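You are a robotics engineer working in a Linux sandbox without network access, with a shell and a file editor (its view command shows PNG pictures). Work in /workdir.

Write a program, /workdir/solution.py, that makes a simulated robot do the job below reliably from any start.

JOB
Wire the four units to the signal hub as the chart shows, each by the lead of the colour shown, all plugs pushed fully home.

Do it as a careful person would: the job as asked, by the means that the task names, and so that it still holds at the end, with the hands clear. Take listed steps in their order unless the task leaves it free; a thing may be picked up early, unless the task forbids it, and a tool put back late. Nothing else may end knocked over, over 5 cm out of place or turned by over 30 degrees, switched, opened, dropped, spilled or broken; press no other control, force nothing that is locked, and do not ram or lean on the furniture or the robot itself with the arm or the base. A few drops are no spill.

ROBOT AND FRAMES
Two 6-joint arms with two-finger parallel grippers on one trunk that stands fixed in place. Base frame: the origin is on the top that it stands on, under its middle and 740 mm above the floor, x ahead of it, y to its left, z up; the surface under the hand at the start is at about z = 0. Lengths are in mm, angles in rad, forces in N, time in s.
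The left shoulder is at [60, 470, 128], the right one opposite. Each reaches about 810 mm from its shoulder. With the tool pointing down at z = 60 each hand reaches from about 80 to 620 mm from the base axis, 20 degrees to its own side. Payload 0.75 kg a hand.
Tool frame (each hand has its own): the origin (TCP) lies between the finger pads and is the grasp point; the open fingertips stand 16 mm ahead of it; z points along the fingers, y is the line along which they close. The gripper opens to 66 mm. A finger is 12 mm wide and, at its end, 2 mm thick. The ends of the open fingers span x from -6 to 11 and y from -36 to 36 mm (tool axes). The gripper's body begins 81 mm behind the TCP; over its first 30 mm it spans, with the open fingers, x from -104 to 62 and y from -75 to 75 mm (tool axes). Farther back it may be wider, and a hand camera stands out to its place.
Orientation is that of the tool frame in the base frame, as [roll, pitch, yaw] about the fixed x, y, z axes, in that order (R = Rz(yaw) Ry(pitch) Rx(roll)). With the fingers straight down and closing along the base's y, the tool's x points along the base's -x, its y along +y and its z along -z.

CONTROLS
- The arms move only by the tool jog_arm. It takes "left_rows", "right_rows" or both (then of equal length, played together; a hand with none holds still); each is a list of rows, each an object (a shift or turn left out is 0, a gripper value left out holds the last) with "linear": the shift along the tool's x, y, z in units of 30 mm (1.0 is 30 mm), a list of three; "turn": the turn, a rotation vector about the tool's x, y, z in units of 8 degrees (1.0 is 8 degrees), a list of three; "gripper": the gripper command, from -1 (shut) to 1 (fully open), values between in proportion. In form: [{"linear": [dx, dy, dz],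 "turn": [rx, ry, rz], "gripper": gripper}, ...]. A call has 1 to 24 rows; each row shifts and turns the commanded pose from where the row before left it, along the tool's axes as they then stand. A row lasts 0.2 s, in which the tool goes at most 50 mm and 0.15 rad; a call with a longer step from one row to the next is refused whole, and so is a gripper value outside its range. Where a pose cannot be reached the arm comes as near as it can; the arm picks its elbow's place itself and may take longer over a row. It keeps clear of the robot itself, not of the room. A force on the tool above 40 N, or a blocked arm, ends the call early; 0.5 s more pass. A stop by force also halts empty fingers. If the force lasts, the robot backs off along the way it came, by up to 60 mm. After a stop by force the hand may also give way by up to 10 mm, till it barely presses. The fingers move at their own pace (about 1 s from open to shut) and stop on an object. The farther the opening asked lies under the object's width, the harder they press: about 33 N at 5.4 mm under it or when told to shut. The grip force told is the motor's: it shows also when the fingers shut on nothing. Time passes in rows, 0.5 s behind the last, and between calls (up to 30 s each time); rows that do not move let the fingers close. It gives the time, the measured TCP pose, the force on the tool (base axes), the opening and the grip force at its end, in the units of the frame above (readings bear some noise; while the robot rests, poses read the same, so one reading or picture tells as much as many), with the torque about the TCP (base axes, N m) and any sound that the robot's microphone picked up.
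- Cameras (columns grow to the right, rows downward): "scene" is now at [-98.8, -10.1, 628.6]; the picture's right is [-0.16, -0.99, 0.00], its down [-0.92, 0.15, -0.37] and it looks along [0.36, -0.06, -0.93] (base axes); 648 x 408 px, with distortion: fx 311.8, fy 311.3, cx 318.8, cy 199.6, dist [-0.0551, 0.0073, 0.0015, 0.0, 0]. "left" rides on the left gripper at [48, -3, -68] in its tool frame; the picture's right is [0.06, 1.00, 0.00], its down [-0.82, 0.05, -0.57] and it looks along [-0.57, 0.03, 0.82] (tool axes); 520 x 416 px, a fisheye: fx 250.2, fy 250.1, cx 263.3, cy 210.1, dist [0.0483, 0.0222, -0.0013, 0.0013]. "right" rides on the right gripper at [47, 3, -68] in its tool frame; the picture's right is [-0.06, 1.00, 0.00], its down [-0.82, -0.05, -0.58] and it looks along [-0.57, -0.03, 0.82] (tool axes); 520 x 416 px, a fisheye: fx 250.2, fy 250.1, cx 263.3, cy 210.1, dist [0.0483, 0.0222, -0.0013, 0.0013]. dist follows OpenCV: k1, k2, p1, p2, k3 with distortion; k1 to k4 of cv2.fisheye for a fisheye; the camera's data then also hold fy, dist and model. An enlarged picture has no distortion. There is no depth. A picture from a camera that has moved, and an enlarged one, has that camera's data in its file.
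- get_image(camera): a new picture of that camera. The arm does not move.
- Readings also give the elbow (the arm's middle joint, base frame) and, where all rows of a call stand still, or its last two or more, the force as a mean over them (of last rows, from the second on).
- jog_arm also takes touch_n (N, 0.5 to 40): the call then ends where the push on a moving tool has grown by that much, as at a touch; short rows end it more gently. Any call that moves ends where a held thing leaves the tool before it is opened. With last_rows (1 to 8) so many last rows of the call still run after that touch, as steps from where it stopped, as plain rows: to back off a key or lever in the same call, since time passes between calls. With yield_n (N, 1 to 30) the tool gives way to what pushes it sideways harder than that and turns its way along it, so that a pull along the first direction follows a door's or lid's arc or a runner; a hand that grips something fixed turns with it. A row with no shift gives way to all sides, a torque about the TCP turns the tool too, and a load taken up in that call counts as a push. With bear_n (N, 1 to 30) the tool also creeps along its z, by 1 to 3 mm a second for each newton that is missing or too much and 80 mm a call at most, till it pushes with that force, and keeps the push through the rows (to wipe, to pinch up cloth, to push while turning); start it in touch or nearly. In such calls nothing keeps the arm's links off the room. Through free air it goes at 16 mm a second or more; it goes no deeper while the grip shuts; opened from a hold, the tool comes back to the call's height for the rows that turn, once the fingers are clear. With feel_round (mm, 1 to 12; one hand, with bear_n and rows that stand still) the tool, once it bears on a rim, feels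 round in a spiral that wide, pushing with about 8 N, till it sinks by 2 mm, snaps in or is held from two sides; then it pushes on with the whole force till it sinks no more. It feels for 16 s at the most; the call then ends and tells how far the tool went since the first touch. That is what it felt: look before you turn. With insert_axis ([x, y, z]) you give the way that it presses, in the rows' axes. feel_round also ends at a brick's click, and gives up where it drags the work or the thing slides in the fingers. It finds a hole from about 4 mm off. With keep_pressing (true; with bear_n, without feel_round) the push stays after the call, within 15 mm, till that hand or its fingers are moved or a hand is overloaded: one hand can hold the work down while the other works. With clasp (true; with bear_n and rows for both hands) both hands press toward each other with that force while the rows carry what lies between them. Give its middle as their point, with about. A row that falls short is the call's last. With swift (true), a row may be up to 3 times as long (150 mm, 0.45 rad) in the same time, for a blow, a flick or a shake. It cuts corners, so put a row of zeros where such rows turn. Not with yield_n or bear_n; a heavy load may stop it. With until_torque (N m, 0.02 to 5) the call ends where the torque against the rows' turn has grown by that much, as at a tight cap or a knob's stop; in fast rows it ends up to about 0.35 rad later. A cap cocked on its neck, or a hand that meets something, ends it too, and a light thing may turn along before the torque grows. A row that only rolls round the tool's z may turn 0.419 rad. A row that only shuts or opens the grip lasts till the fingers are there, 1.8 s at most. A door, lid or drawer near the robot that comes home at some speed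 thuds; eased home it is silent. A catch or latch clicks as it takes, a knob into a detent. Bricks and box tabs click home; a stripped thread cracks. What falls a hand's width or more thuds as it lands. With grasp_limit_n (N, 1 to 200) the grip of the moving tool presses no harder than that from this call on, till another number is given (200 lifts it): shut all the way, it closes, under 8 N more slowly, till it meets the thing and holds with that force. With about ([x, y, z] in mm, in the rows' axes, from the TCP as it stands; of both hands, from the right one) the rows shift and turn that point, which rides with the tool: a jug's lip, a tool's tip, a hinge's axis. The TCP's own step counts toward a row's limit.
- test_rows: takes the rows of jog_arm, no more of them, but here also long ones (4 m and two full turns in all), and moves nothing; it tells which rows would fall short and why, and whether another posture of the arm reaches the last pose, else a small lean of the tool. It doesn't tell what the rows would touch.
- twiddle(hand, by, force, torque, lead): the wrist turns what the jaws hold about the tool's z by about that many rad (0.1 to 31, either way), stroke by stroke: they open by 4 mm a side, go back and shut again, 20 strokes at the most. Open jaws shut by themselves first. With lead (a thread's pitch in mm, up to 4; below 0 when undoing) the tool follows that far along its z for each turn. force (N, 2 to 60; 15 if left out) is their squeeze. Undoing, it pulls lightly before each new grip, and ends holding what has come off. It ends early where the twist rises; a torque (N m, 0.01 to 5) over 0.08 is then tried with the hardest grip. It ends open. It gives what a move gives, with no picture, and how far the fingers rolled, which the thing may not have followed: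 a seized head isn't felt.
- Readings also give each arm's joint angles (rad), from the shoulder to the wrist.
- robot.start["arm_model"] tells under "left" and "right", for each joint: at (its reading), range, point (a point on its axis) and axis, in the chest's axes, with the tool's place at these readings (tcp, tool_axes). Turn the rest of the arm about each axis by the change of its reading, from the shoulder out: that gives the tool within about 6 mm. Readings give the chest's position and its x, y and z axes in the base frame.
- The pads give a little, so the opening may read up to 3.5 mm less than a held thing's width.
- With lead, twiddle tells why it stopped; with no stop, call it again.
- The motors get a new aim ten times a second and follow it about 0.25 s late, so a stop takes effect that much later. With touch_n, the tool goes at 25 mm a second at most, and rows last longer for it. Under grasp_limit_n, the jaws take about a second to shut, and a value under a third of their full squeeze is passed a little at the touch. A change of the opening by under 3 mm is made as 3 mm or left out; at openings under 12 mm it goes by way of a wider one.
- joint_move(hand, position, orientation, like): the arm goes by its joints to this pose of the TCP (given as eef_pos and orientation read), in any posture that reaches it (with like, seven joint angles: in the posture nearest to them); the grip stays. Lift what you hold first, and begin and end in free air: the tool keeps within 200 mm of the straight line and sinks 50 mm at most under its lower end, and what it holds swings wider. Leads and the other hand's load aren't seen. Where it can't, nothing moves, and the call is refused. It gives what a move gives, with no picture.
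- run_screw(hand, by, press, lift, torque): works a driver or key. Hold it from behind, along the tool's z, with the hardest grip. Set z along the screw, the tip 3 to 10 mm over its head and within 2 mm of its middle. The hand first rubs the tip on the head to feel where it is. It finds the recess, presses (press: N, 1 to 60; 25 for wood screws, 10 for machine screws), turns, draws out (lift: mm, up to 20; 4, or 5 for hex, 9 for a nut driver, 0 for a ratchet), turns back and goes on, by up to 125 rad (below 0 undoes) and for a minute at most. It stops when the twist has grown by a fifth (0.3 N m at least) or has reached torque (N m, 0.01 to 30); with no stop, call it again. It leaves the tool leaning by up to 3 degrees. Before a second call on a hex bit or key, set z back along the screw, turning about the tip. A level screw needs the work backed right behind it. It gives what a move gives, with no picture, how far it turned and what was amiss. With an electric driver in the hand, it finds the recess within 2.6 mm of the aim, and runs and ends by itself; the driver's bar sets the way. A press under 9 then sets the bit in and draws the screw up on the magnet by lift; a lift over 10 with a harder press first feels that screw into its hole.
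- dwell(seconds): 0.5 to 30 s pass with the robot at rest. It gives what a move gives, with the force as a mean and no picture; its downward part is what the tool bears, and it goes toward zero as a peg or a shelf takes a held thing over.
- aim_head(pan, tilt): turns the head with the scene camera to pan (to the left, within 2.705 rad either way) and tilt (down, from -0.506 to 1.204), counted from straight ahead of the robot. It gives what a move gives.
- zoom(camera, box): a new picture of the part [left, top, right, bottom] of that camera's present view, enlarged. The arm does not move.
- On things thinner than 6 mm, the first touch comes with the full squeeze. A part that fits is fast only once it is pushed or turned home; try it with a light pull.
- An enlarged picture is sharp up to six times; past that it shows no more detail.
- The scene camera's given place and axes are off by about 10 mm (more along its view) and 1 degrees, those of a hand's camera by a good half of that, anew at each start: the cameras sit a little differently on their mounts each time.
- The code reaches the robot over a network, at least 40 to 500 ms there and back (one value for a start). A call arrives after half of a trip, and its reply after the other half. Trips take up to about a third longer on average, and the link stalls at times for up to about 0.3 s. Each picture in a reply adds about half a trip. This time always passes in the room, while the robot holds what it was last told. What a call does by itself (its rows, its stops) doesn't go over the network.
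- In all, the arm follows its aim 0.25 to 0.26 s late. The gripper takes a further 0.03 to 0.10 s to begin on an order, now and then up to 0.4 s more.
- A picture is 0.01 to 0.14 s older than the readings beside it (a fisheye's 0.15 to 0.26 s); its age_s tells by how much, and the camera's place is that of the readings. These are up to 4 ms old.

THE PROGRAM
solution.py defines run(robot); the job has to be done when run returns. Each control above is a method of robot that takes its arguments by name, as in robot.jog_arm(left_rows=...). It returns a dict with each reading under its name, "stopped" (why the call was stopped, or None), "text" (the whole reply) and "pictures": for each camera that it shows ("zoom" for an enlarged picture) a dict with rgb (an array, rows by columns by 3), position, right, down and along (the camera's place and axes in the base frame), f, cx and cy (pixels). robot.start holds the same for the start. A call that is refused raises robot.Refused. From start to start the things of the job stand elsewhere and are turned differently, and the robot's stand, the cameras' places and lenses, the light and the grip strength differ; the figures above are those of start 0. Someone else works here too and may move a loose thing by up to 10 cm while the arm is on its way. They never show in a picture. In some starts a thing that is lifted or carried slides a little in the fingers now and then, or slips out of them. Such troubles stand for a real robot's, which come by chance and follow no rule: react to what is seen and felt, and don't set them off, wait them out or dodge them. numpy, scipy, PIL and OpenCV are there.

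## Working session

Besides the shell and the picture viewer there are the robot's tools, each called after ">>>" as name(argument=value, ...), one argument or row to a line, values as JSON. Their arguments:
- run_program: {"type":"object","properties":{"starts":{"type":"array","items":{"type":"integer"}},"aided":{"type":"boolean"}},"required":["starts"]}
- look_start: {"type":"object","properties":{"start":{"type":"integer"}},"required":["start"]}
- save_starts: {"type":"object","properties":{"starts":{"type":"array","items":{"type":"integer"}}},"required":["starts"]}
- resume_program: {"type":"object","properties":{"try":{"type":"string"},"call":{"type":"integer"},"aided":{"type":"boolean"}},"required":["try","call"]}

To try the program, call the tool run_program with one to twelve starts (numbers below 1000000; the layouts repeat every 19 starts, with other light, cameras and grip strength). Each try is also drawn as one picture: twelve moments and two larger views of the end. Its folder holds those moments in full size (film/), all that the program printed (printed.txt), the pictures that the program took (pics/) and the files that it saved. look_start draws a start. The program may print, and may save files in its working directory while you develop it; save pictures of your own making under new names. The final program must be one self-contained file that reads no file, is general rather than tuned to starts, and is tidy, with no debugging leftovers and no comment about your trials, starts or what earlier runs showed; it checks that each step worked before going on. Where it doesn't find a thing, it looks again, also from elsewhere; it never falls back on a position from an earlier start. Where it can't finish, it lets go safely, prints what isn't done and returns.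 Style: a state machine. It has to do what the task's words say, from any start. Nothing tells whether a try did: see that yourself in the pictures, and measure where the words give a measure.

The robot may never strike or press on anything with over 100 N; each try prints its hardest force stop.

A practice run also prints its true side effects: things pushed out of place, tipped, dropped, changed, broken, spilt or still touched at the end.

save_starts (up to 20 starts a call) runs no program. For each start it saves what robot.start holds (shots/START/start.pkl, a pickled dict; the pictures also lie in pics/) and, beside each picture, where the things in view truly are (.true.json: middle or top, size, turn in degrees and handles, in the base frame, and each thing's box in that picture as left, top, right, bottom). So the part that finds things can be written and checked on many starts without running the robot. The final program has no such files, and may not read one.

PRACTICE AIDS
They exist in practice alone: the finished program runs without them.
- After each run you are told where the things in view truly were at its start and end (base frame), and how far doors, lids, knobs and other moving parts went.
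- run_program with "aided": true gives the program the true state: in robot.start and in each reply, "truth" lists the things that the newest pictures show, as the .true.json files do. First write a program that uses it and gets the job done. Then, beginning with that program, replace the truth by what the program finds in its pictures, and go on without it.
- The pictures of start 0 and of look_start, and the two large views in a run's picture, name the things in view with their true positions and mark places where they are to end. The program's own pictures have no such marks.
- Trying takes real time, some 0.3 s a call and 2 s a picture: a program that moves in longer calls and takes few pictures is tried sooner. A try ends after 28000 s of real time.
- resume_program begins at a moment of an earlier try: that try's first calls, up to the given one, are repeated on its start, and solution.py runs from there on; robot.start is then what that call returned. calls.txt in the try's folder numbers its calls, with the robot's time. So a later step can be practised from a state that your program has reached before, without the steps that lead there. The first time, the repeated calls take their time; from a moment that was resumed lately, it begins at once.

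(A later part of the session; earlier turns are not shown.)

View /workdir/runs/059_start157/film.png

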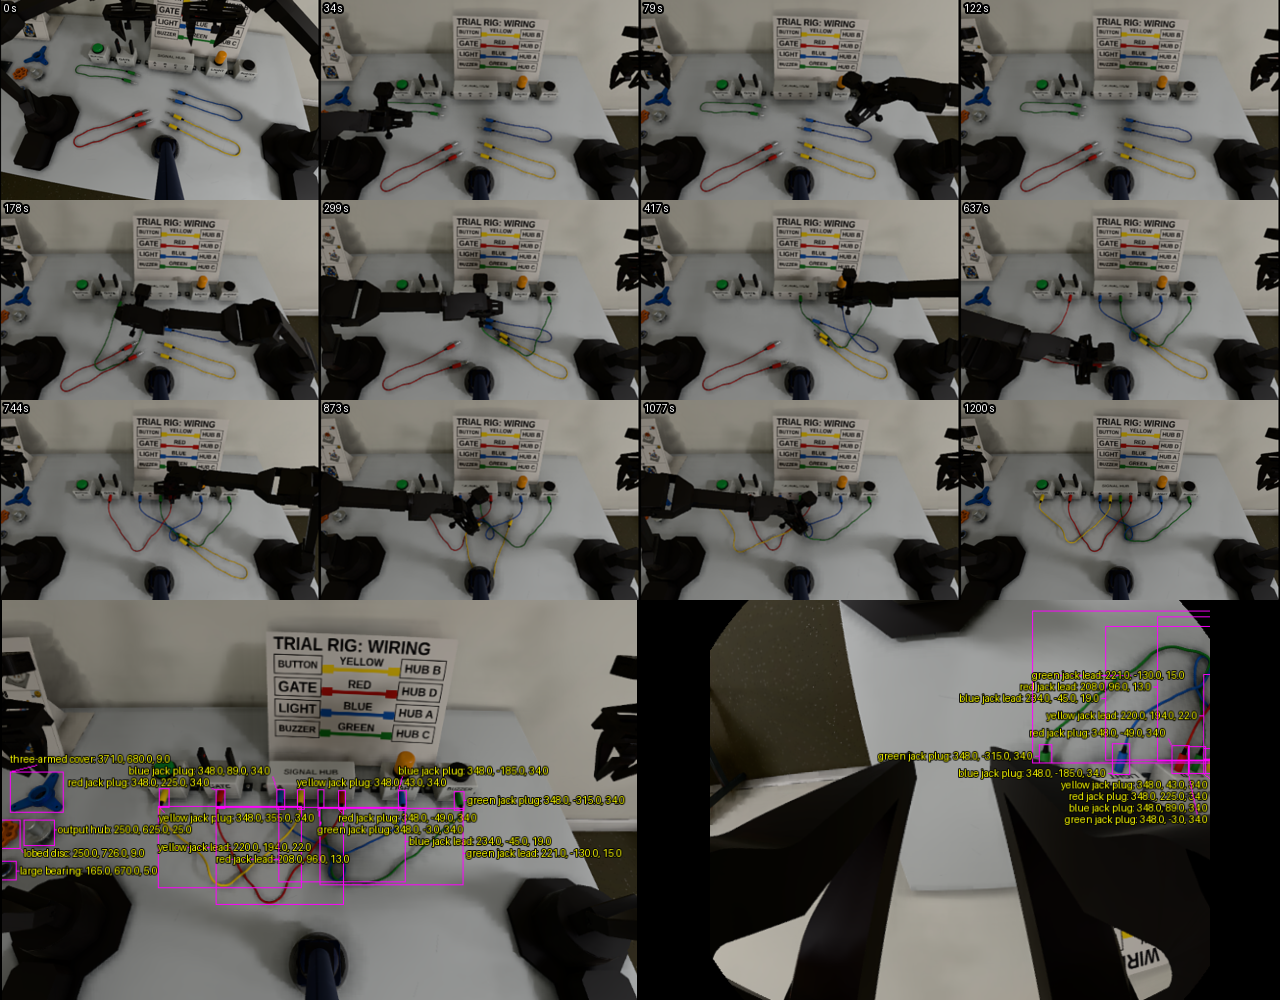

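```bash
cd /workdir && sed -n 1,420p solution.py
```

```text
"""Wire four units to the signal hub as the chart shows.

Lengths are in mm and angles in rad unless a name says otherwise; places are in the base frame.
"""
import contextlib
import copy
import functools
import itertools
from collections import Counter
from dataclasses import dataclass

import cv2
import numpy as np
from scipy.optimize import least_squares
from scipy.spatial.transform import Rotation

# A plug: pin, coloured handle, black boot. Its place is the middle of the handle.
HANDLE_RADIUS = 7.5
HANDLE_LENGTH = 32.0
PIN_RADIUS = 3.2
PIN_LENGTH = 30.0
BOOT_RADIUS = 4.3
BOOT_LENGTH = 12.0
CABLE_RADIUS = 2.3
TIP_AHEAD = HANDLE_LENGTH / 2 + PIN_LENGTH
HUES = {"red": 4.0, "yellow": 48.0, "green": 124.0, "blue": 214.0}
VIVID = 0.25

# The boxes of the rig, each with its sockets in the face that looks at the robot.
SOCKET_HEIGHT = 34.0
SOCKET_RADIUS = 3.75
HUB_PITCH = 46.0

UP = np.array([0.0, 0.0, 1.0])
SIDE = {"left": 1.0, "right": -1.0}


# ---------------------------------------------------------------- geometry

def unit(v):
    return np.asarray(v, float) / np.linalg.norm(v)


def turn(axis, angle):
    """Rotation matrix about a unit axis."""
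    x, y, z = axis
    k = np.array([[0.0, -z, y], [z, 0.0, -x], [-y, x, 0.0]])
    return np.eye(3) + np.sin(angle) * k + (1.0 - np.cos(angle)) * k @ k


def rotvec(matrix):
    return Rotation.from_matrix(matrix).as_rotvec()


def from_rotvec(vector):
    return Rotation.from_rotvec(vector).as_matrix()


def direction(yaw, pitch=0.0):
    return np.array([np.cos(yaw) * np.cos(pitch), np.sin(yaw) * np.cos(pitch), np.sin(pitch)])


def yaw_of(v):
    return float(np.arctan2(v[1], v[0]))


def wrap(angle):
    return (angle + np.pi) % (2 * np.pi) - np.pi


def frame(first, second):
    """Axes (columns) whose x lies along the first vector and whose y lies towards the second."""
    third = unit(np.cross(first, second))
    return np.c_[unit(first), np.cross(third, unit(first)), third]


class Pose:
    """A place with axes."""

    def __init__(self, p=(0.0, 0.0, 0.0), R=np.eye(3)):
        self.p, self.R = np.array(p, float), R

    def point(self, local):
        return self.p + np.asarray(local) @ self.R.T

    def local(self, point):
        return (point - self.p) @ self.R

    def shifted(self, shift):
        return Pose(self.p + shift, self.R)

    def times(self, other):
        return Pose(self.point(other.p), self.R @ other.R)

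    def inverse(self):
        return Pose(-self.p @ self.R, self.R.T)


def nudge(six):
    """The small move given by a shift and a rotation vector."""
    return Pose(six[:3], from_rotvec(six[3:]))


def hand_pose(place, yaw=0.0, tilt=0.0, roll=0.0):
    """Fingers down, with the camera behind them as seen along the yaw; tilt swings the fingers forward."""
    return Pose(place, Rotation.from_euler("ZXY", [yaw, roll, np.pi - tilt]).as_matrix())


class View(Pose):
    """A picture with its lens and its place."""

    def __init__(self, picture):
        axes = np.c_[picture["right"], picture["down"], picture["along"]]
        super().__init__(picture["position"], Rotation.from_matrix(axes).as_matrix())
        self.rgb = picture["rgb"]
        self.size = np.array(self.rgb.shape[1::-1])
        self.focal = np.array([picture["f"], picture.get("fy", picture["f"])])
        self.centre = np.array([picture["cx"], picture["cy"]])
        self.fisheye = picture.get("model") == "fisheye"
        self.dist = np.array(picture.get("dist", np.zeros(5)), float)

    def placed(self, pose):
        """The same picture, taken as seen from another place."""
        view = copy.copy(self)
        view.p, view.R = pose.p, pose.R
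        return view

    def project(self, points):
        local = self.local(np.reshape(points, (-1, 3)))
        k = self.dist
        if self.fisheye:
            r = np.hypot(local[:, 0], local[:, 1]) + 1e-9
            t = np.arctan2(r, local[:, 2])
            flat = local[:, :2] * (t * np.polyval([*k[::-1], 1.0], t * t) / r)[:, None]
        else:
            flat = local[:, :2] / np.maximum(local[:, 2:], 1e-3)
            if k.any():
                x, y = flat.T
                r2 = x * x + y * y
                radial = 1 + r2 * (k[0] + r2 * (k[1] + r2 * k[4]))
                flat = np.c_[x * radial + 2 * k[2] * x * y + k[3] * (r2 + 2 * x * x),
                             y * radial + 2 * k[3] * x * y + k[2] * (r2 + 2 * y * y)]
        return flat * self.focal + self.centre

    def rays(self, pixels):
        pixels = np.asarray(pixels, float).reshape(-1, 1, 2)
        lens = np.array([[self.focal[0], 0, self.centre[0]], [0, self.focal[1], self.centre[1]], [0, 0, 1]])
        undistort = cv2.fisheye.undistortPoints if self.fisheye else cv2.undistortPoints
        rays = np.c_[undistort(pixels, lens, self.dist).reshape(-1, 2), np.ones(len(pixels))]
        return rays / np.linalg.norm(rays, axis=1)[:, None] @ self.R.T

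    def on_plane(self, pixels, point, normal=UP):
        rays = self.rays(pixels)
        return self.p + rays * ((np.asarray(point) - self.p) @ normal / (rays @ normal))[:, None]

    def scale(self, point):
        """Pixels to the millimetre at a point."""
        return self.focal[0] / max(self.local(point)[2], 1.0)

    def shows(self, pixels, margin=0.0):
        return np.all((pixels >= margin) & (pixels <= self.size - 1 - margin), axis=-1)

    def box(self, points):
        """The part of the picture that holds the points, for an enlargement."""
        pixels = self.project(points)
        low = np.clip(np.floor(pixels.min(0)), 0, self.size - 24)
        high = np.clip(np.ceil(pixels.max(0)), low + 24, self.size)
        return [int(v) for v in (*low, *high)]

    def flatten(self, origin, right, down, shape):
        """The picture of a plane: pixel (row, column) shows origin + column * right + row * down."""
        rows, columns = np.mgrid[:shape[0], :shape[1]]
        points = origin + columns[..., None] * right + rows[..., None] * down
        pixels = self.project(points).reshape(*shape, 2).astype(np.float32)
        image = cv2.remap(self.rgb, pixels, None, cv2.INTER_LINEAR, borderMode=cv2.BORDER_REPLICATE)
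        return image, self.shows(pixels)


# ---------------------------------------------------------------- seeing the rig and the chart

def disc(radius):
    size = 2 * max(int(round(radius)), 1) + 1
    return cv2.getStructuringElement(cv2.MORPH_ELLIPSE, (size, size))


def smooth(rgb, sigma=0.8):
    return cv2.GaussianBlur(rgb.astype(np.float32), (0, 0), sigma)


def darkness(rgb, reach):
    """How much darker than its surroundings each pixel is (0 to 1), for marks up to `reach` pixels wide."""
    value = smooth(rgb, 0.7).max(2)
    size = int(reach) | 1
    ground = cv2.morphologyEx(cv2.GaussianBlur(value, (0, 0), 1.0), cv2.MORPH_CLOSE, np.ones((size, size)))
    return np.clip(1.0 - value / np.maximum(ground, 1.0), 0.0, 1.0)


def colour_mask(rgb, colour):
    hsv = cv2.cvtColor(smooth(rgb), cv2.COLOR_RGB2HSV)
    off = np.abs((hsv[..., 0] - HUES[colour] + 180) % 360 - 180)
    return (off < (22 if colour in ("red", "yellow") else 38)) & (hsv[..., 1] > 0.5) & (hsv[..., 1] * hsv[..., 2] > 16)


def balanced(rgb):
    """The picture without its colour cast: its pale parts are made one standard grey."""
    colours = smooth(rgb)
    few = colours[::4, ::4].reshape(-1, 3)
    pale = few[(np.ptp(few, axis=1) < 0.4 * few.max(1)) & (few.min(1) > 0.5 * np.percentile(few.min(1), 95))]
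    white = np.median(pale, axis=0) if len(pale) else np.ones(3, np.float32)
    return colours * (130.0 / white)


def tint(colours, colour):
    """How much of one lead's colour each pixel has."""
    red, green, blue = np.moveaxis(colours, -1, 0)
    if colour == "yellow":
        return np.minimum(np.minimum(red, green) - blue, 3 * np.minimum(1.2 * red - green, green - 0.5 * red))
    own, others = {"red": (red, (1.5 * green - 0.5 * blue, blue)), "green": (green, (red, blue)),
                   "blue": (blue, (red, 0.5 * (red + green)))}[colour]
    return own - np.maximum(*others)


def vividness(colours, wanted):
    """How purely each pixel has one of some leads' colours (0 to 1). Yellow counts less, as shadows are yellowish."""
    tints = [tint(colours, colour) * (0.65 if colour == "yellow" else 1.0) for colour in wanted]
    return np.max(tints, axis=0) / (colours.max(-1) + 30.0)


def dark_spots(rgb, smallest, largest):
    """Solid dark ovals on a pale ground, as (pixel, long diameter, short diameter)."""
    dark = darkness(rgb, 1.6 * largest + 3)
    colours = smooth(rgb)
    count, labels, stats, _ = cv2.connectedComponentsWithStats((dark > 0.42).astype(np.uint8))
    spots = []
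    for i in range(1, count):
        x, y, w, h, area = stats[i]
        if area < 6 or max(w, h) > 1.3 * largest or min(x, y) < 3:
            continue
        if x + w > rgb.shape[1] - 3 or y + h > rgb.shape[0] - 3:
            continue
        window = np.s_[y - 3:y + h + 3, x - 3:x + w + 3]
        blob = (labels[window] == i).astype(np.uint8)
        moments = cv2.moments(blob, True)
        spread = np.array([[moments["mu20"], moments["mu11"]], [moments["mu11"], moments["mu02"]]]) / area
        short, long = 4 * np.sqrt(np.linalg.eigvalsh(spread) + 1 / 12)
        fill = area / (np.pi * short * long / 4)
        rim = colours[window][(cv2.dilate(blob, disc(3)) > 0) & (cv2.dilate(blob, disc(1)) == 0)]
        tint = np.percentile(np.ptp(rim, axis=1) / (rim.max(1) + 1), 90)
        if smallest <= long <= largest and short > 0.3 * long and fill > 0.93 and tint < 0.42:
            near = cv2.dilate(blob, disc(1)) * np.clip(dark[window] - 0.15, 0, None)
            weighted = cv2.moments(near.astype(np.float32))
            pixel = np.array([weighted["m10"], weighted["m01"]]) / weighted["m00"] + [x - 3, y - 3]
            spots.append((pixel, long, short))
    return spots


def socket_candidates(view):
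    """Places of the socket-like spots in a picture taken from above."""
    level = [0.0, 0.0, SOCKET_HEIGHT]
    size = 2 * SOCKET_RADIUS * view.scale(view.on_plane(view.size / 2, level)[0])
    found = []
    for pixel, long, _ in dark_spots(view.rgb, 0.6 * size, 1.7 * size):
        place = view.on_plane(pixel, level)[0]
        if 0.75 < long / view.scale(place) / (2 * SOCKET_RADIUS) < 1.4:
            found.append(place)
    return found


def pick_sockets(candidates):
    """The hub's four sockets and the four units' in line with them, each from left to right, or None."""
    spots = []
    for place in candidates:
        if all(np.linalg.norm(place - other) > 4 for other in spots):
            spots.append(place)
    spots = np.array(sorted(spots, key=lambda s: -s[1])).reshape(-1, 3)
    for first, last in itertools.combinations(spots, 2):
        if abs(np.linalg.norm(last - first) / (3 * HUB_PITCH) - 1) > 0.08:
            continue
        gaps = np.linalg.norm(spots[None] - np.linspace(first, last, 4)[:, None], axis=2)
        if gaps.min(1).max() > 2.5:
            continue
        along = unit(last - first)
        offset = spots - (first + last) / 2
        aside = np.abs(offset @ np.cross(along, UP))
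        in_line = (np.abs(offset @ along) > 2.5 * HUB_PITCH) & (aside < 25)
        if in_line.sum() >= 4:
            nearest = np.argsort(np.where(in_line, aside, np.inf))[:4]
            return spots[gaps.argmin(1)], spots[np.sort(nearest)]
    return None


def lettering(dark):
    """The ink of one line of print, cut to its bounds and brought to a standard size; blank if there is none."""
    columns = np.flatnonzero((dark > 0.4).any(0))
    rows = np.flatnonzero((dark > 0.4).any(1))
    if len(columns) < 4 or len(rows) < 4:
        return np.zeros(96 * 24)
    cut = dark[rows[0]:rows[-1] + 1, columns[0]:columns[-1] + 1]
    ink = cv2.GaussianBlur(cv2.resize(cut, (96, 24), interpolation=cv2.INTER_AREA), (0, 0), 1.0)
    return unit((ink - ink.mean()).ravel())


def socket_label(view, place, inward, half_width):
    """The print over a socket."""
    right = np.cross(inward, UP)
    step = 0.25
    rows, columns = int(23 / step), int(2 * half_width / step)
    image, _ = view.flatten(place - right * half_width + UP * 29, right * step, -UP * step, (rows, columns))
    dark = darkness(image, 6 / step)
    _, words = cv2.connectedComponents(cv2.dilate((dark > 0.4).astype(np.uint8), np.ones((5, int(4 / step)))))
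    middle = words[rows // 3:-rows // 3, columns // 3:-columns // 3]
    return lettering(dark * (words == 1 + np.bincount(middle.ravel(), minlength=2)[1:].argmax()))


def level_bars(mask):
    """The two ends (left, right) of each long, level blob, in pixels."""
    count, labels, stats, _ = cv2.connectedComponentsWithStats(mask.astype(np.uint8))
    bars = []
    for blob in (i for i in range(1, count) if stats[i, 2] > max(3 * stats[i, 3], 25)):
        rows, columns = np.nonzero(labels == blob)
        ends = np.array([columns.min(), columns.max()], float)
        bars.append(np.c_[ends, np.polyval(np.polyfit(columns, rows, 1), ends)])
    return bars


def chart_lines(rgb):
    """The chart's lines by colour, from the top down: of all coloured bars, those stacked most evenly; or None."""
    def unevenness(lines):
        ends = np.array(list(lines.values()))
        return np.abs(np.diff(ends, 2, axis=0)).max() / np.diff(ends[..., 0]).min()

    colours = balanced(rgb)
    choices = itertools.product(*(level_bars(colour_mask(colours, colour)) for colour in HUES))
    stacks = (dict(sorted(zip(HUES, bars), key=lambda line: line[1][:, 1].sum())) for bars in choices)
    return min(stacks, key=unevenness, default=None)


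def chart_words(rgb):
    """For each colour the unit's name left of its line and the socket's letter right of it, or None."""
    lines = chart_lines(rgb)
    if lines is None:
        return None
    length, pitch, room = 300, 110, 260
    square = [[x, pitch * (row + 1)] for row in range(len(lines)) for x in (room, room + length)]
    warp, _ = cv2.findHomography(np.vstack(list(lines.values())), np.array(square, float))
    if warp is None:
        return None
    sheet = cv2.warpPerspective(rgb, warp, (length + 2 * room, pitch * 5), borderMode=cv2.BORDER_REPLICATE)
    dark = darkness(sheet, 25)
    _, labels, stats, middles = cv2.connectedComponentsWithStats((dark > 0.4).astype(np.uint8))
    glyph = (stats[:, 3] > 0.2 * pitch) & (stats[:, 3] < 0.6 * pitch) & (stats[:, 4] > 0.25 * stats[:, 2] * stats[:, 3])
    words = {}
    for row, colour in enumerate(lines):
        level = glyph & (np.abs(middles[:, 1] - pitch * (row + 0.85)) < 0.3 * pitch)
        name = np.flatnonzero(level & (middles[:, 0] < room - 10) & (middles[:, 0] > 0.12 * room))
        port = np.flatnonzero(level & (middles[:, 0] > room + length + 10) & (middles[:, 0] < length + 1.88 * room))
        if len(name) == 0 or len(port) < 2:
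            return None
        letter = [port[np.argmax(middles[port, 0])]]
        words[colour] = [lettering(dark * cv2.dilate(np.isin(labels, part).astype(np.uint8), disc(2)))
                         for part in (name, letter)]
    return words


def match_print(wanted, offered):
    """For each wanted print the index of the offered one that reads the same, or None if that is in doubt."""
    likeness = np.array(wanted) @ np.array(offered).T
    orders = itertools.permutations(range(len(offered)))
    best, second, *_ = sorted(orders, key=lambda order: -likeness[:, order].trace())
    lead = likeness[:, best].trace() - likeness[:, second].trace()
    return best if lead > 0.25 and np.sort(likeness[:, best].diagonal())[1] > 0.6 else None


# ---------------------------------------------------------------- seeing plugs and sockets

@dataclass
class Plug:
    colour: str
    centre: np.ndarray
    axis: np.ndarray

    @property
    def tip(self):
        return self.centre + TIP_AHEAD * self.axis

    def overlaps(self, other):
        return self.colour == other.colour and np.linalg.norm(self.centre - other.centre) < 12.0

    def carried(self, pose):
        return Plug(self.colour, pose.point(self.centre), pose.R @ self.axis)

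    def surface(self, back=-HANDLE_LENGTH / 2, front=HANDLE_LENGTH / 2, radius=HANDLE_RADIUS):
        """Points on the two rims of a cylinder round the plug's axis."""
        return np.vstack([ring(self.centre + along * self.axis, self.axis, radius) for along in (back, front)])


def ring(centre, axis, radius, count=48):
    angles = np.linspace(0, 2 * np.pi, count, endpoint=False)
    return centre + radius * np.c_[np.cos(angles), np.sin(angles)] @ frame(axis, [0.3, 0.1, 1.0])[:, 1:].T


class Outline:
    """The convex outline of some points in a picture."""

    def __init__(self, view, points):
        pixels = view.project(points)
        self.corners = pixels[cv2.convexHull(pixels.astype(np.float32), returnPoints=False)[:, 0]]
        self.sides = np.roll(self.corners, -1, axis=0) - self.corners
        self.lengths = np.linalg.norm(self.sides, axis=1)
        self.normals = self.sides[:, ::-1] * [1, -1] / self.lengths[:, None]

    def distance(self, pixels):
        """How far outside each pixel lies."""
        return (pixels @ self.normals.T - np.sum(self.normals * self.corners, axis=1)).max(1)

    def samples(self, count):
        """Evenly spread points with their outward normals."""
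        ends = np.cumsum(self.lengths)
        way = np.linspace(0, ends[-1], count, endpoint=False)
        side = np.searchsorted(ends, way, side="right")
```

```bash
cd /workdir && sed -n 1080,1480p solution.py
```

```text
    def misfit(self, x):
        self.adopt(x)
        sockets = np.concatenate([[], *(miss.ravel() for arm in self.arms for miss in self.misses(arm))]) / 0.002
        tips = [bearings(arm.lens.times(arm.mount), fingertips(arm.FULL_WIDTH)) - self.tips[arm] for arm in self.tips]
        return np.r_[x, sockets / (1 + (sockets / 2) ** 2) ** 0.25, np.ravel(tips) / 0.0015]

    def fit(self):
        self.x = least_squares(self.misfit, self.x, ftol=1e-3, max_nfev=25).x
        self.adopt(self.x)

    def agreeing(self, arm):
        """How many of an arm's sightings the fit explains."""
        return sum(np.abs(miss).max() < 0.008 for miss in self.misses(arm))


def bearings(camera, points):
    local = camera.local(points)
    return local / np.linalg.norm(local, axis=1)[:, None]


def head_correction(view, rays, sockets):
    """The move of the head's camera, in its own frame, that puts its rays through the sockets."""
    doubt = np.array([8.0, 8.0, 12.0, 0.015, 0.015, 0.015])

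    def misfit(x):
        return np.r_[x, (bearings(view.times(nudge(x * doubt)), sockets) - rays).ravel() / 0.001]

    return nudge(least_squares(misfit, np.zeros(6), loss="soft_l1").x * doubt)


# ---------------------------------------------------------------- planning

TILT = 22.0
REACH_SPARE = 22.0
LONGEST_LEVER = 490.0  # farther to the side of its shoulder, an arm is too soft to push a plug home
CABLE_SPAN = 400.0  # how far apart the plugs of a lead may be taken
CABLE_HOLD = 55.0  # a cable is handled as if a plug lay this far ahead of the fingers


def above_table(pose, opening):
    """The pose, raised if need be till the fingertips clear the table."""
    corners = list(itertools.product((-6.0, 6.0), (-opening / 2, opening / 2), [16.0]))
    return pose.shifted(max(0.5 - pose.point(corners)[:, 2].min(), 0.0) * UP)


@dataclass(frozen=True)
class Grasp:
    """How the hand meets a plug: angles in degrees, and how far ahead of the handle's middle the fingers close."""
    tilt: float = TILT
    roll: float = 0.0
    skew: float = 0.0
    ahead: float = 0.0

    @property
    def opening(self):
        return (32.0 if self.ahead == -CABLE_HOLD else 25.0) + 0.3 * abs(self.skew)

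    @property
    def awkwardness(self):
        leaning = abs(self.tilt - TILT) / 12 + abs(self.roll) / 14 + abs(self.skew) / 18
        return leaning + max(self.ahead, 0) / 8 + min(abs(self.ahead), 12) / 12

    def pose(self, plug):
        lean = hand_pose(np.zeros(3), *np.radians([self.skew, self.tilt, self.roll]))
        axes = frame(plug.axis, np.cross(UP, plug.axis)) @ lean.R
        return above_table(Pose(plug.centre + self.ahead * plug.axis - axes @ HOLD, axes), self.opening)

    def held(self, colour):
        """Where the plug should lie in the tool's frame once the fingers have shut on it."""
        axis = direction(np.pi, np.radians(self.tilt))
        return Plug(colour, HOLD - self.ahead * axis, axis)


GRASPS = [Grasp(*way) for way in itertools.product((TILT, 32.0, 12.0), (0.0, 13.0, -13.0),
                                                   (0.0, 15.0, -15.0, 30.0, -30.0), (0.0, -7.0, 5.0, -12.0, 11.0))]
CABLE_GRASPS = [Grasp(tilt, roll, 0.0, -CABLE_HOLD) for tilt in (10.0, -8.0, 24.0) for roll in (0.0, 8.0, -8.0)]
BOOT_GRASP = Grasp(ahead=-25.5)


@dataclass
class Task:
    """A plug to take to a socket or, where that cannot be done at once, to a free spot."""
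    arm: Arm
    plug: Plug
    grasp: Grasp = Grasp()
    socket: int = None
    spot: Plug = None
    held: Plug = None  # how the plug lies in the tool's frame while it is off the table
    lifted: Pose = None  # where the hand was once it had lifted the plug
    measured: bool = False
    jammed: bool = False  # the plug would not go home and was pulled out again
    setbacks: int = 0

    @property
    def by_cable(self):
        return self.grasp in CABLE_GRASPS


def pose_putting(held, tip, axis):
    """The pose of the tool at which a held plug has its tip at a place and points along an axis."""
    axes = frame(axis, np.cross(UP, axis)) @ frame(held.axis, [0.0, 1.0, 0.0]).T
    return Pose(tip - axes @ held.tip, axes)


def gripper_points(opening):
    """Points on the fingers, the rail, the camera with its bracket, and the wrist, in the tool's frame."""
    points = []
    for z in np.linspace(16, -69, 9):
        x, y = np.interp(-z, [-16, 59], [6, 28]), opening / 2 + np.interp(-z, [-16, 34, 69], [2, 24, 27])
        points += itertools.product((-x, 0, x), (-y, y), [z])
    points += itertools.product((-35, 0, 30), np.linspace(-76, 76, 9), (-69, -106))
    points += itertools.product([62], (-16, 16), (-59, -85))
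    points += itertools.product((-65, -110), (-28, 0, 28), (-88, -138))
    points += itertools.product((-40, 0, 40), (-40, 0, 40), (-150, -200, -240))
    return np.array(points, float)


class Planner:
    """Picks the next plug, the hand and grasp for it, and where it goes."""

    def __init__(self, arms, rig, table, plugs, seated, misses):
        self.arms, self.rig, self.table, self.plugs, self.misses = arms, rig, table, plugs, misses
        self.seated = list(seated.values())
        self.seats = {plug.colour: plug.centre for plug in self.seated}
        boxes = [([0, -102, 0], [75, 102, 66])]
        for y in rig.spread[4:]:
            boxes += [([0, y - 42, 0], [70, y + 42, 66]), ([10, y - 38, 0], [70, y + 38, 135])]
        boxes += [([-55, rig.spread[socket] - 9, 0], [0, rig.spread[socket] + 9, 43]) for socket in seated]
        pole = rig.local(np.zeros(3))
        boxes += [(pole - [50, 50, 0], pole + [48, 50, 45]), (pole - [120, 30, 0], pole + [30, 30, 700])]
        for arm in arms:
            foot = rig.local(arm.pivots[0] * [1, 1, 0])
            boxes.append((foot - [95, 95, 0], foot + [95, 95, 190]))
        self.low, self.high = np.array(boxes, float).transpose(1, 0, 2)

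    def clearance(self, pose, opening):
        points = self.rig.local(pose.point(gripper_points(opening)))[:, None]
        return np.linalg.norm(np.maximum(np.maximum(self.low - points, points - self.high), 0), axis=2).min()

    def fits(self, arm, plug, grasp, spare=5.0):
        pose = grasp.pose(plug)
        return self.clearance(pose, grasp.opening) > 6.0 and all(
            arm.joints_for(pose.shifted(height * UP), spare) is not None for height in (0.0, 70.0))

    def reaches(self, arm, socket):
        """Whether an arm can push a plug home in a socket."""
        seated = Plug("", self.rig.sockets[socket] - HANDLE_LENGTH / 2 * self.rig.inward, self.rig.inward)
        firm = arm is self.taker(socket) or abs(seated.centre[1] - arm.pivots[0, 1]) < LONGEST_LEVER
        return firm and arm.joints_for(Grasp().pose(seated), REACH_SPARE) is not None

    def loops_lead(self, arm, plug, socket):
        """Whether an arm's wrist would turn a plug to a socket the way round that puts a loop in its lead."""
        def swing_about(pivot):
            before, after = yaw_of(plug.centre - pivot), yaw_of(self.rig.sockets[socket] - pivot)
            return wrap(before - yaw_of(plug.axis)) + wrap(after - before) + wrap(self.rig.yaw - after)

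        seat = self.seats.get(plug.colour)
        return seat is not None and abs(swing_about(seat) - swing_about(arm.pivots[1])) > np.pi

    def room_behind(self, task, pose, most):
        """How far, up to `most`, the hand can draw a plug back along the table and then lift it."""
        for way in np.linspace(most, 0.0, 7):
            back = pose.shifted(-way * task.plug.axis)
            if self.clearance(back, 15.0) > 6.0 and task.arm.joints_for(back.shifted(70 * UP), 4.0) is not None:
                return way
        return 0.0

    def cable_ahead(self, plug):
        """Whether a cable lies over the front of a plug, or close to it."""
        things = self.table.coloured.copy()
        handle = self.table.pixels(plug.surface(-18.0, 19.0, HANDLE_RADIUS + 2)).round().astype(np.int32)
        cv2.fillConvexPoly(things, cv2.convexHull(handle), 0.0)
        things = np.maximum(things, self.table.coloured - self.table.masks[plug.colour])
        yaw = np.array([yaw_of(plug.axis)])
        return self.table.share(things, [plug.centre], yaw, np.arange(4, 56), np.arange(-5, 6)).item() > 0.03

    def crowding(self, image, plug, grasp, aside):
        """The share of the ground at some distances beside the fingers' middle that things take up."""
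        yaw = np.array([yaw_of(plug.axis) + np.radians(grasp.skew)])
        middle = plug.centre + (grasp.ahead - 1.0) * plug.axis
        return self.table.share(image, [middle], yaw, np.linspace(-9, 9, 10), np.r_[aside, -aside]).item()

    def missed(self, arm, plug, grasp):
        """How much the earlier misses at about the same place count against a grasp."""
        place = grasp.pose(plug).p
        return sum(1.0 + (miss.arm is arm and miss.grasp == grasp) for miss in self.misses
                   if miss.plug.colour == plug.colour and np.linalg.norm(miss.grasp.pose(miss.plug).p - place) < 15)

    def best_grasp(self, arm, plug, grasps):
        """The cost of the best of some grasps with an arm, how much is in its way, and that grasp; or None."""
        if np.linalg.norm((plug.centre - arm.pivots[1])[:2]) > 760:
            return None
        things = self.table.clutter(self.plugs, plug if grasps is GRASPS else None)
        cables = self.table.coloured - self.table.masks[plug.colour]
        options = []
        for grasp in grasps:
            in_way = (10 * self.crowding(things, plug, grasp, np.linspace(10, grasp.opening / 2 + 6, 5))
                      + 20 * self.crowding(cables, plug, grasp, np.array([1.0, 3.0, 5.0, 7.0])))
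            options.append((grasp.awkwardness + in_way + self.missed(arm, plug, grasp), in_way, grasp))
        options.sort(key=lambda option: option[0])
        return next((option for option in options if self.fits(arm, plug, option[2])), None)

    def free_spot(self, task, taker):
        """A clear place where the task's arm can lay its plug and another arm can take it; or None.

        A plug that jammed goes far back, to a new place each time, which draws its cable away from the rig.
        """
        things = self.table.clutter([other for other in self.plugs if other is not task.plug], task.plug)
        things -= 0.6 * self.table.masks[task.plug.colour] * things
        tried = [miss.spot.centre for miss in self.misses if miss.jammed and miss.spot is not None]
        options = []
        for back, y, yaw in itertools.product(range(90, 330, 15), range(-210, 211, 15), range(-80, 81, 20)):
            spot = Plug(task.plug.colour, self.rig.point([-back, y, HANDLE_RADIUS]), direction(np.radians(yaw)))
            wrist = spot.centre[1] - 70 * spot.axis[1]
            span = np.linalg.norm(spot.centre - self.seats.get(spot.colour, spot.centre))
            handy = abs(wrist) < 85 or (taker is task.arm and wrist * taker.side > 0)
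            if span < CABLE_SPAN and spot.centre[0] > 110 and handy:
                centres, yaws = [spot.centre], np.array([yaw_of(spot.axis)])
                under = self.table.share(things, centres, yaws, np.arange(-30, 48, 3), np.arange(-21, 22, 3)).item()
                around = self.table.share(things, centres, yaws, np.arange(-60, 70, 4), np.arange(-48, 49, 4)).item()
                swing = abs(wrap(yaws[0] - yaw_of(task.plug.axis)))
                again = sum(np.linalg.norm(spot.centre - place) < 50 for place in tried)
                place = 3 * again - (back + span) / 40 if task.jammed else abs(back - 140) / 200
                options.append((40 * under + 20 * around + 0.7 * swing + place, spot))
        options.sort(key=lambda option: option[0])
        laying = Grasp(task.grasp.tilt, ahead=task.grasp.ahead)
        return next((spot for _, spot in options if self.clearance(laying.pose(spot), 25.0) > 25.0
                     and self.fits(task.arm, spot, laying, 25.0) and self.fits(taker, spot, Grasp(), 25.0)), None)

    def taker(self, socket):
        """The arm that is nearer to a socket."""
        return max(self.arms, key=lambda arm: arm.side * self.rig.sockets[socket][1])

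    def first_task(self, options, socket):
        """Of (cost, task) pairs the cheapest task that has a socket or gets a spot; or None."""
        for _, task in sorted(options, key=lambda option: option[0]):
            if task.socket is None:
                task.spot = self.free_spot(task, self.taker(socket))
            if task.socket is not None or task.spot is not None:
                return task
        return None

    def by_handle(self, colour, socket, most_in_way):
        """The task that brings a plug of a colour to a socket, or nearer to it; or None."""
        options = []
        for plug, arm in itertools.product(self.plugs, self.arms):
            option = self.best_grasp(arm, plug, GRASPS) if plug.colour == colour else None
            if option is not None and option[1] < most_in_way:
                direct = self.reaches(arm, socket) and option[2].ahead < 8.0
                cost = option[0] - self.rig.local(plug.centre)[0] / 80
                cost += 1.5 * self.loops_lead(arm, plug, socket) if direct else 3.0
                options.append((cost, Task(arm, plug, option[2], socket if direct else None)))
        return self.first_task(options, socket)

    def by_cable(self, colour, socket):
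        """The task that draws a buried or cornered plug into the open by its cable; or None."""
        seat = self.seats.get(colour, self.rig.point([200.0, 0.0, 0.0]))
        ends = [plug.centre for plug in self.plugs if plug.colour == colour] or [self.table.far_end(colour, seat)]
        options = []
        for end in (end for end in ends if end is not None):
            for (way, place, towards), arm in itertools.product(self.table.cable_holds(colour, end), self.arms):
                plug = Plug(colour, place + CABLE_HOLD * towards + UP, towards)
                option = self.best_grasp(arm, plug, CABLE_GRASPS)
                if option is not None:
                    near_seat = np.linalg.norm(place - seat) < 150
                    options.append((option[0] + 2 * option[1] + way / 40 + 4 * near_seat, Task(arm, plug, option[2])))
        return self.first_task(options, socket)

    def off_socket(self, strip, socket):
        """The task that draws a cable away that hangs across a socket; or None."""
        mouth, inward = self.rig.sockets[socket], self.rig.inward
        options = []
        for colour, mask in strip.masks.items():
            if strip.share(mask, [mouth], np.array([self.rig.yaw]), np.arange(-18, 15), np.arange(-12, 13)) < 0.03:
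                continue
            for (way, place, along), arm in itertools.product(self.table.cable_holds(colour, mouth), self.arms):
                towards = along * np.sign(along @ inward)
                plug = Plug(colour, place + CABLE_HOLD * towards + UP, towards)
                option = self.best_grasp(arm, plug, CABLE_GRASPS)
                if option is not None and all(np.linalg.norm(place - seat.centre) > 90 for seat in self.seated):
                    task = Task(arm, plug, option[2], spot=plug.carried(Pose(-80 * inward)))
                    options.append((option[0] + 2 * option[1] + way / 40 - 2 * towards @ inward, task))
        return min(options, key=lambda option: option[0])[1] if options else None

    def lead_order(self, open_sockets):
        """The colours still to be wired: a begun lead first, then those that lie near the rig."""
        waiting = [colour for colour, sockets in open_sockets.items() if sockets]

        def rank(colour):
            places = [self.rig.local(plug.centre) for plug in self.plugs if plug.colour == colour]
            crossing = any(place[1] * self.rig.spread[open_sockets[colour][0]] < 0 for place in places)
            return len(open_sockets[colour]), min((-place[0] for place in places), default=500) + 50 * crossing

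        return sorted(waiting, key=rank)


# ---------------------------------------------------------------- the job

MOST_SURVEYS = 4
MOST_ROUNDS = 80
MOST_SETBACKS = 60
MOST_PRESSES = 1
MOST_TIGHTENINGS = 3
MOST_SWEEPS = 4
MOST_FUMBLES = 2
MOST_GAP = 0.5  # between the handle of a plug that is home and the face of its box
EMPTY_GRIP = 0.7
AIM_BELOW = 1.0  # a held pin is seen that much lower than it is
HEAD_AIMS = [(0.0, 0.98), (0.0, 0.85), (0.15, 1.05), (-0.15, 0.92)]

# Where a hand looks at the sockets from: before the faces, to its own side, height, yaw to that side, tilt (degrees).
CALIBRATION_VIEWS = [(100, 110, 170, -12, 38), (110, 50, 160, 0, 42), (150, 110, 120, -22, 28),
                     (150, 210, 135, -45, 15), (160, 270, 110, 0, 30), (130, 350, 95, -35, 22), (70, 335, 80, 0, 22),
                     (70, 205, 80, 0, 22), (120, 170, 85, 25, 22), (110, 80, 80, -25, 22), (80, 30, 80, 0, 22)]


class Job:
    def __init__(self, robot):
        self.robot = robot
        self.arms = [Arm(robot, hand) for hand in SIDE]
        self.head = None
        self.head_fix = Pose()
        self.head_sockets = None
        self.rig = None
        self.wanted = {}  # socket -> colour
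        self.entered = set()  # sockets with a pin in them
        self.latched = set()  # sockets whose plug has snapped in
        self.home = set()  # the same, unless it has been drawn out again
        self.pressed = Counter()  # socket -> tries at a plug that is part way in
        self.tightened = Counter()  # socket -> tries at a plug that has been drawn out a little
        self.swept = Counter()  # socket -> tries at drawing a cable away from it
        self.planner = None
        self.task = None
        self.misses = []  # the tasks that failed since a plug last went home
        self.fumbles = Counter()  # colour -> misses at its handle since it was last drawn by its cable
        self.turned = []  # plugs that a hand's camera found to point the other way than the map suggests
        self.surveys = 0
        self.rounds = 0

    # ---- looking with the head

    def park(self, arm):
        arm.move(hand_pose([230.0, arm.side * 430.0, 280.0]), step=40.0)
        arm.anchor()

    def aim_head(self, pan, tilt):
        self.robot.aim_head(pan=pan, tilt=tilt)
        self.robot.dwell(seconds=0.5)
        self.head = View(self.robot.get_image(camera="scene")["pictures"]["scene"])

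    def head_view(self, points):
        """An enlarged picture of these points from the head."""
        place = self.head.times(self.head_fix)
        reply = self.robot.zoom(camera="scene", box=self.head.placed(place).box(points))
        return View(reply["pictures"]["zoom"]).placed(place)

    def read_rig(self):
        """The sockets as the head sees them, and the colour that the chart asks for in each; or None."""
        tiles = [[[x, y + dy, SOCKET_HEIGHT] for x in (250, 510) for dy in (-180, 180)] for y in (-300, 0, 300)]
        found = pick_sockets([place for tile in tiles for place in socket_candidates(self.head_view(tile))])
        if found is None:
            return None
        sockets, rig = np.vstack(found), Rig.through(*found)
        labels = []
        for index, place in enumerate(sockets):
            view = self.head_view([place + rig.R @ [0, y, z] for y in (-50, 50) for z in (-10, 35)])
            labels.append(socket_label(view, place, rig.inward, 14 if index < 4 else 40))
        for half, far in ((290, 190), (380, 290)):
            chart = rig.point([[x, y, z] for y in (-half, half) for x, z in ((90, 10), (far, 230))])
            words = chart_words(self.head_view(chart).rgb)
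            if words is not None:
                units = match_print([name for name, _ in words.values()], labels[4:])
                ports = match_print([letter for _, letter in words.values()], labels[:4])
                if units is not None and ports is not None:
                    return sockets, rig, dict(zip([*ports, *(4 + index for index in units)], 2 * list(words)))
        return None

    def map_table(self):
        """Maps at the height of lying plugs and of seated ones."""
        tiles = [[[x, y, 0.0] for x in (-50, self.rig.p[0] + 50) for y in ys] for ys in ((-420, 20), (-20, 420))]
        views = [self.head_view(tile) for tile in tiles]
        return TableMap(views, self.rig, HANDLE_RADIUS), TableMap(views, self.rig, SOCKET_HEIGHT)

    def plug_in(self, socket, depth):
        """The plug that belongs in a socket, with its pin that deep."""
        inward = self.rig.inward
        return Plug(self.wanted[socket], self.rig.sockets[socket] + (depth - TIP_AHEAD) * inward, inward)

    def measure_gaps(self):
        """For each plug that the head can make out, how much farther it stands out than most of them."""
        gaps = {}
        for socket in self.wanted:
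            home = self.plug_in(socket, PIN_LENGTH)
            view = self.head_view(home.surface(-40.0, 30.0, 20.0))
            plug = fit_plug(view, home)
            if plug is not None:
                gaps[socket] = (home.centre - view.on_plane(view.project(plug.centre), home.centre)[0]) @ home.axis
        return {socket: gap - np.median(list(gaps.values())) for socket, gap in gaps.items()}

    def search_table(self):
        """A map from the hands' cameras, for a plug that the head does not find."""
```

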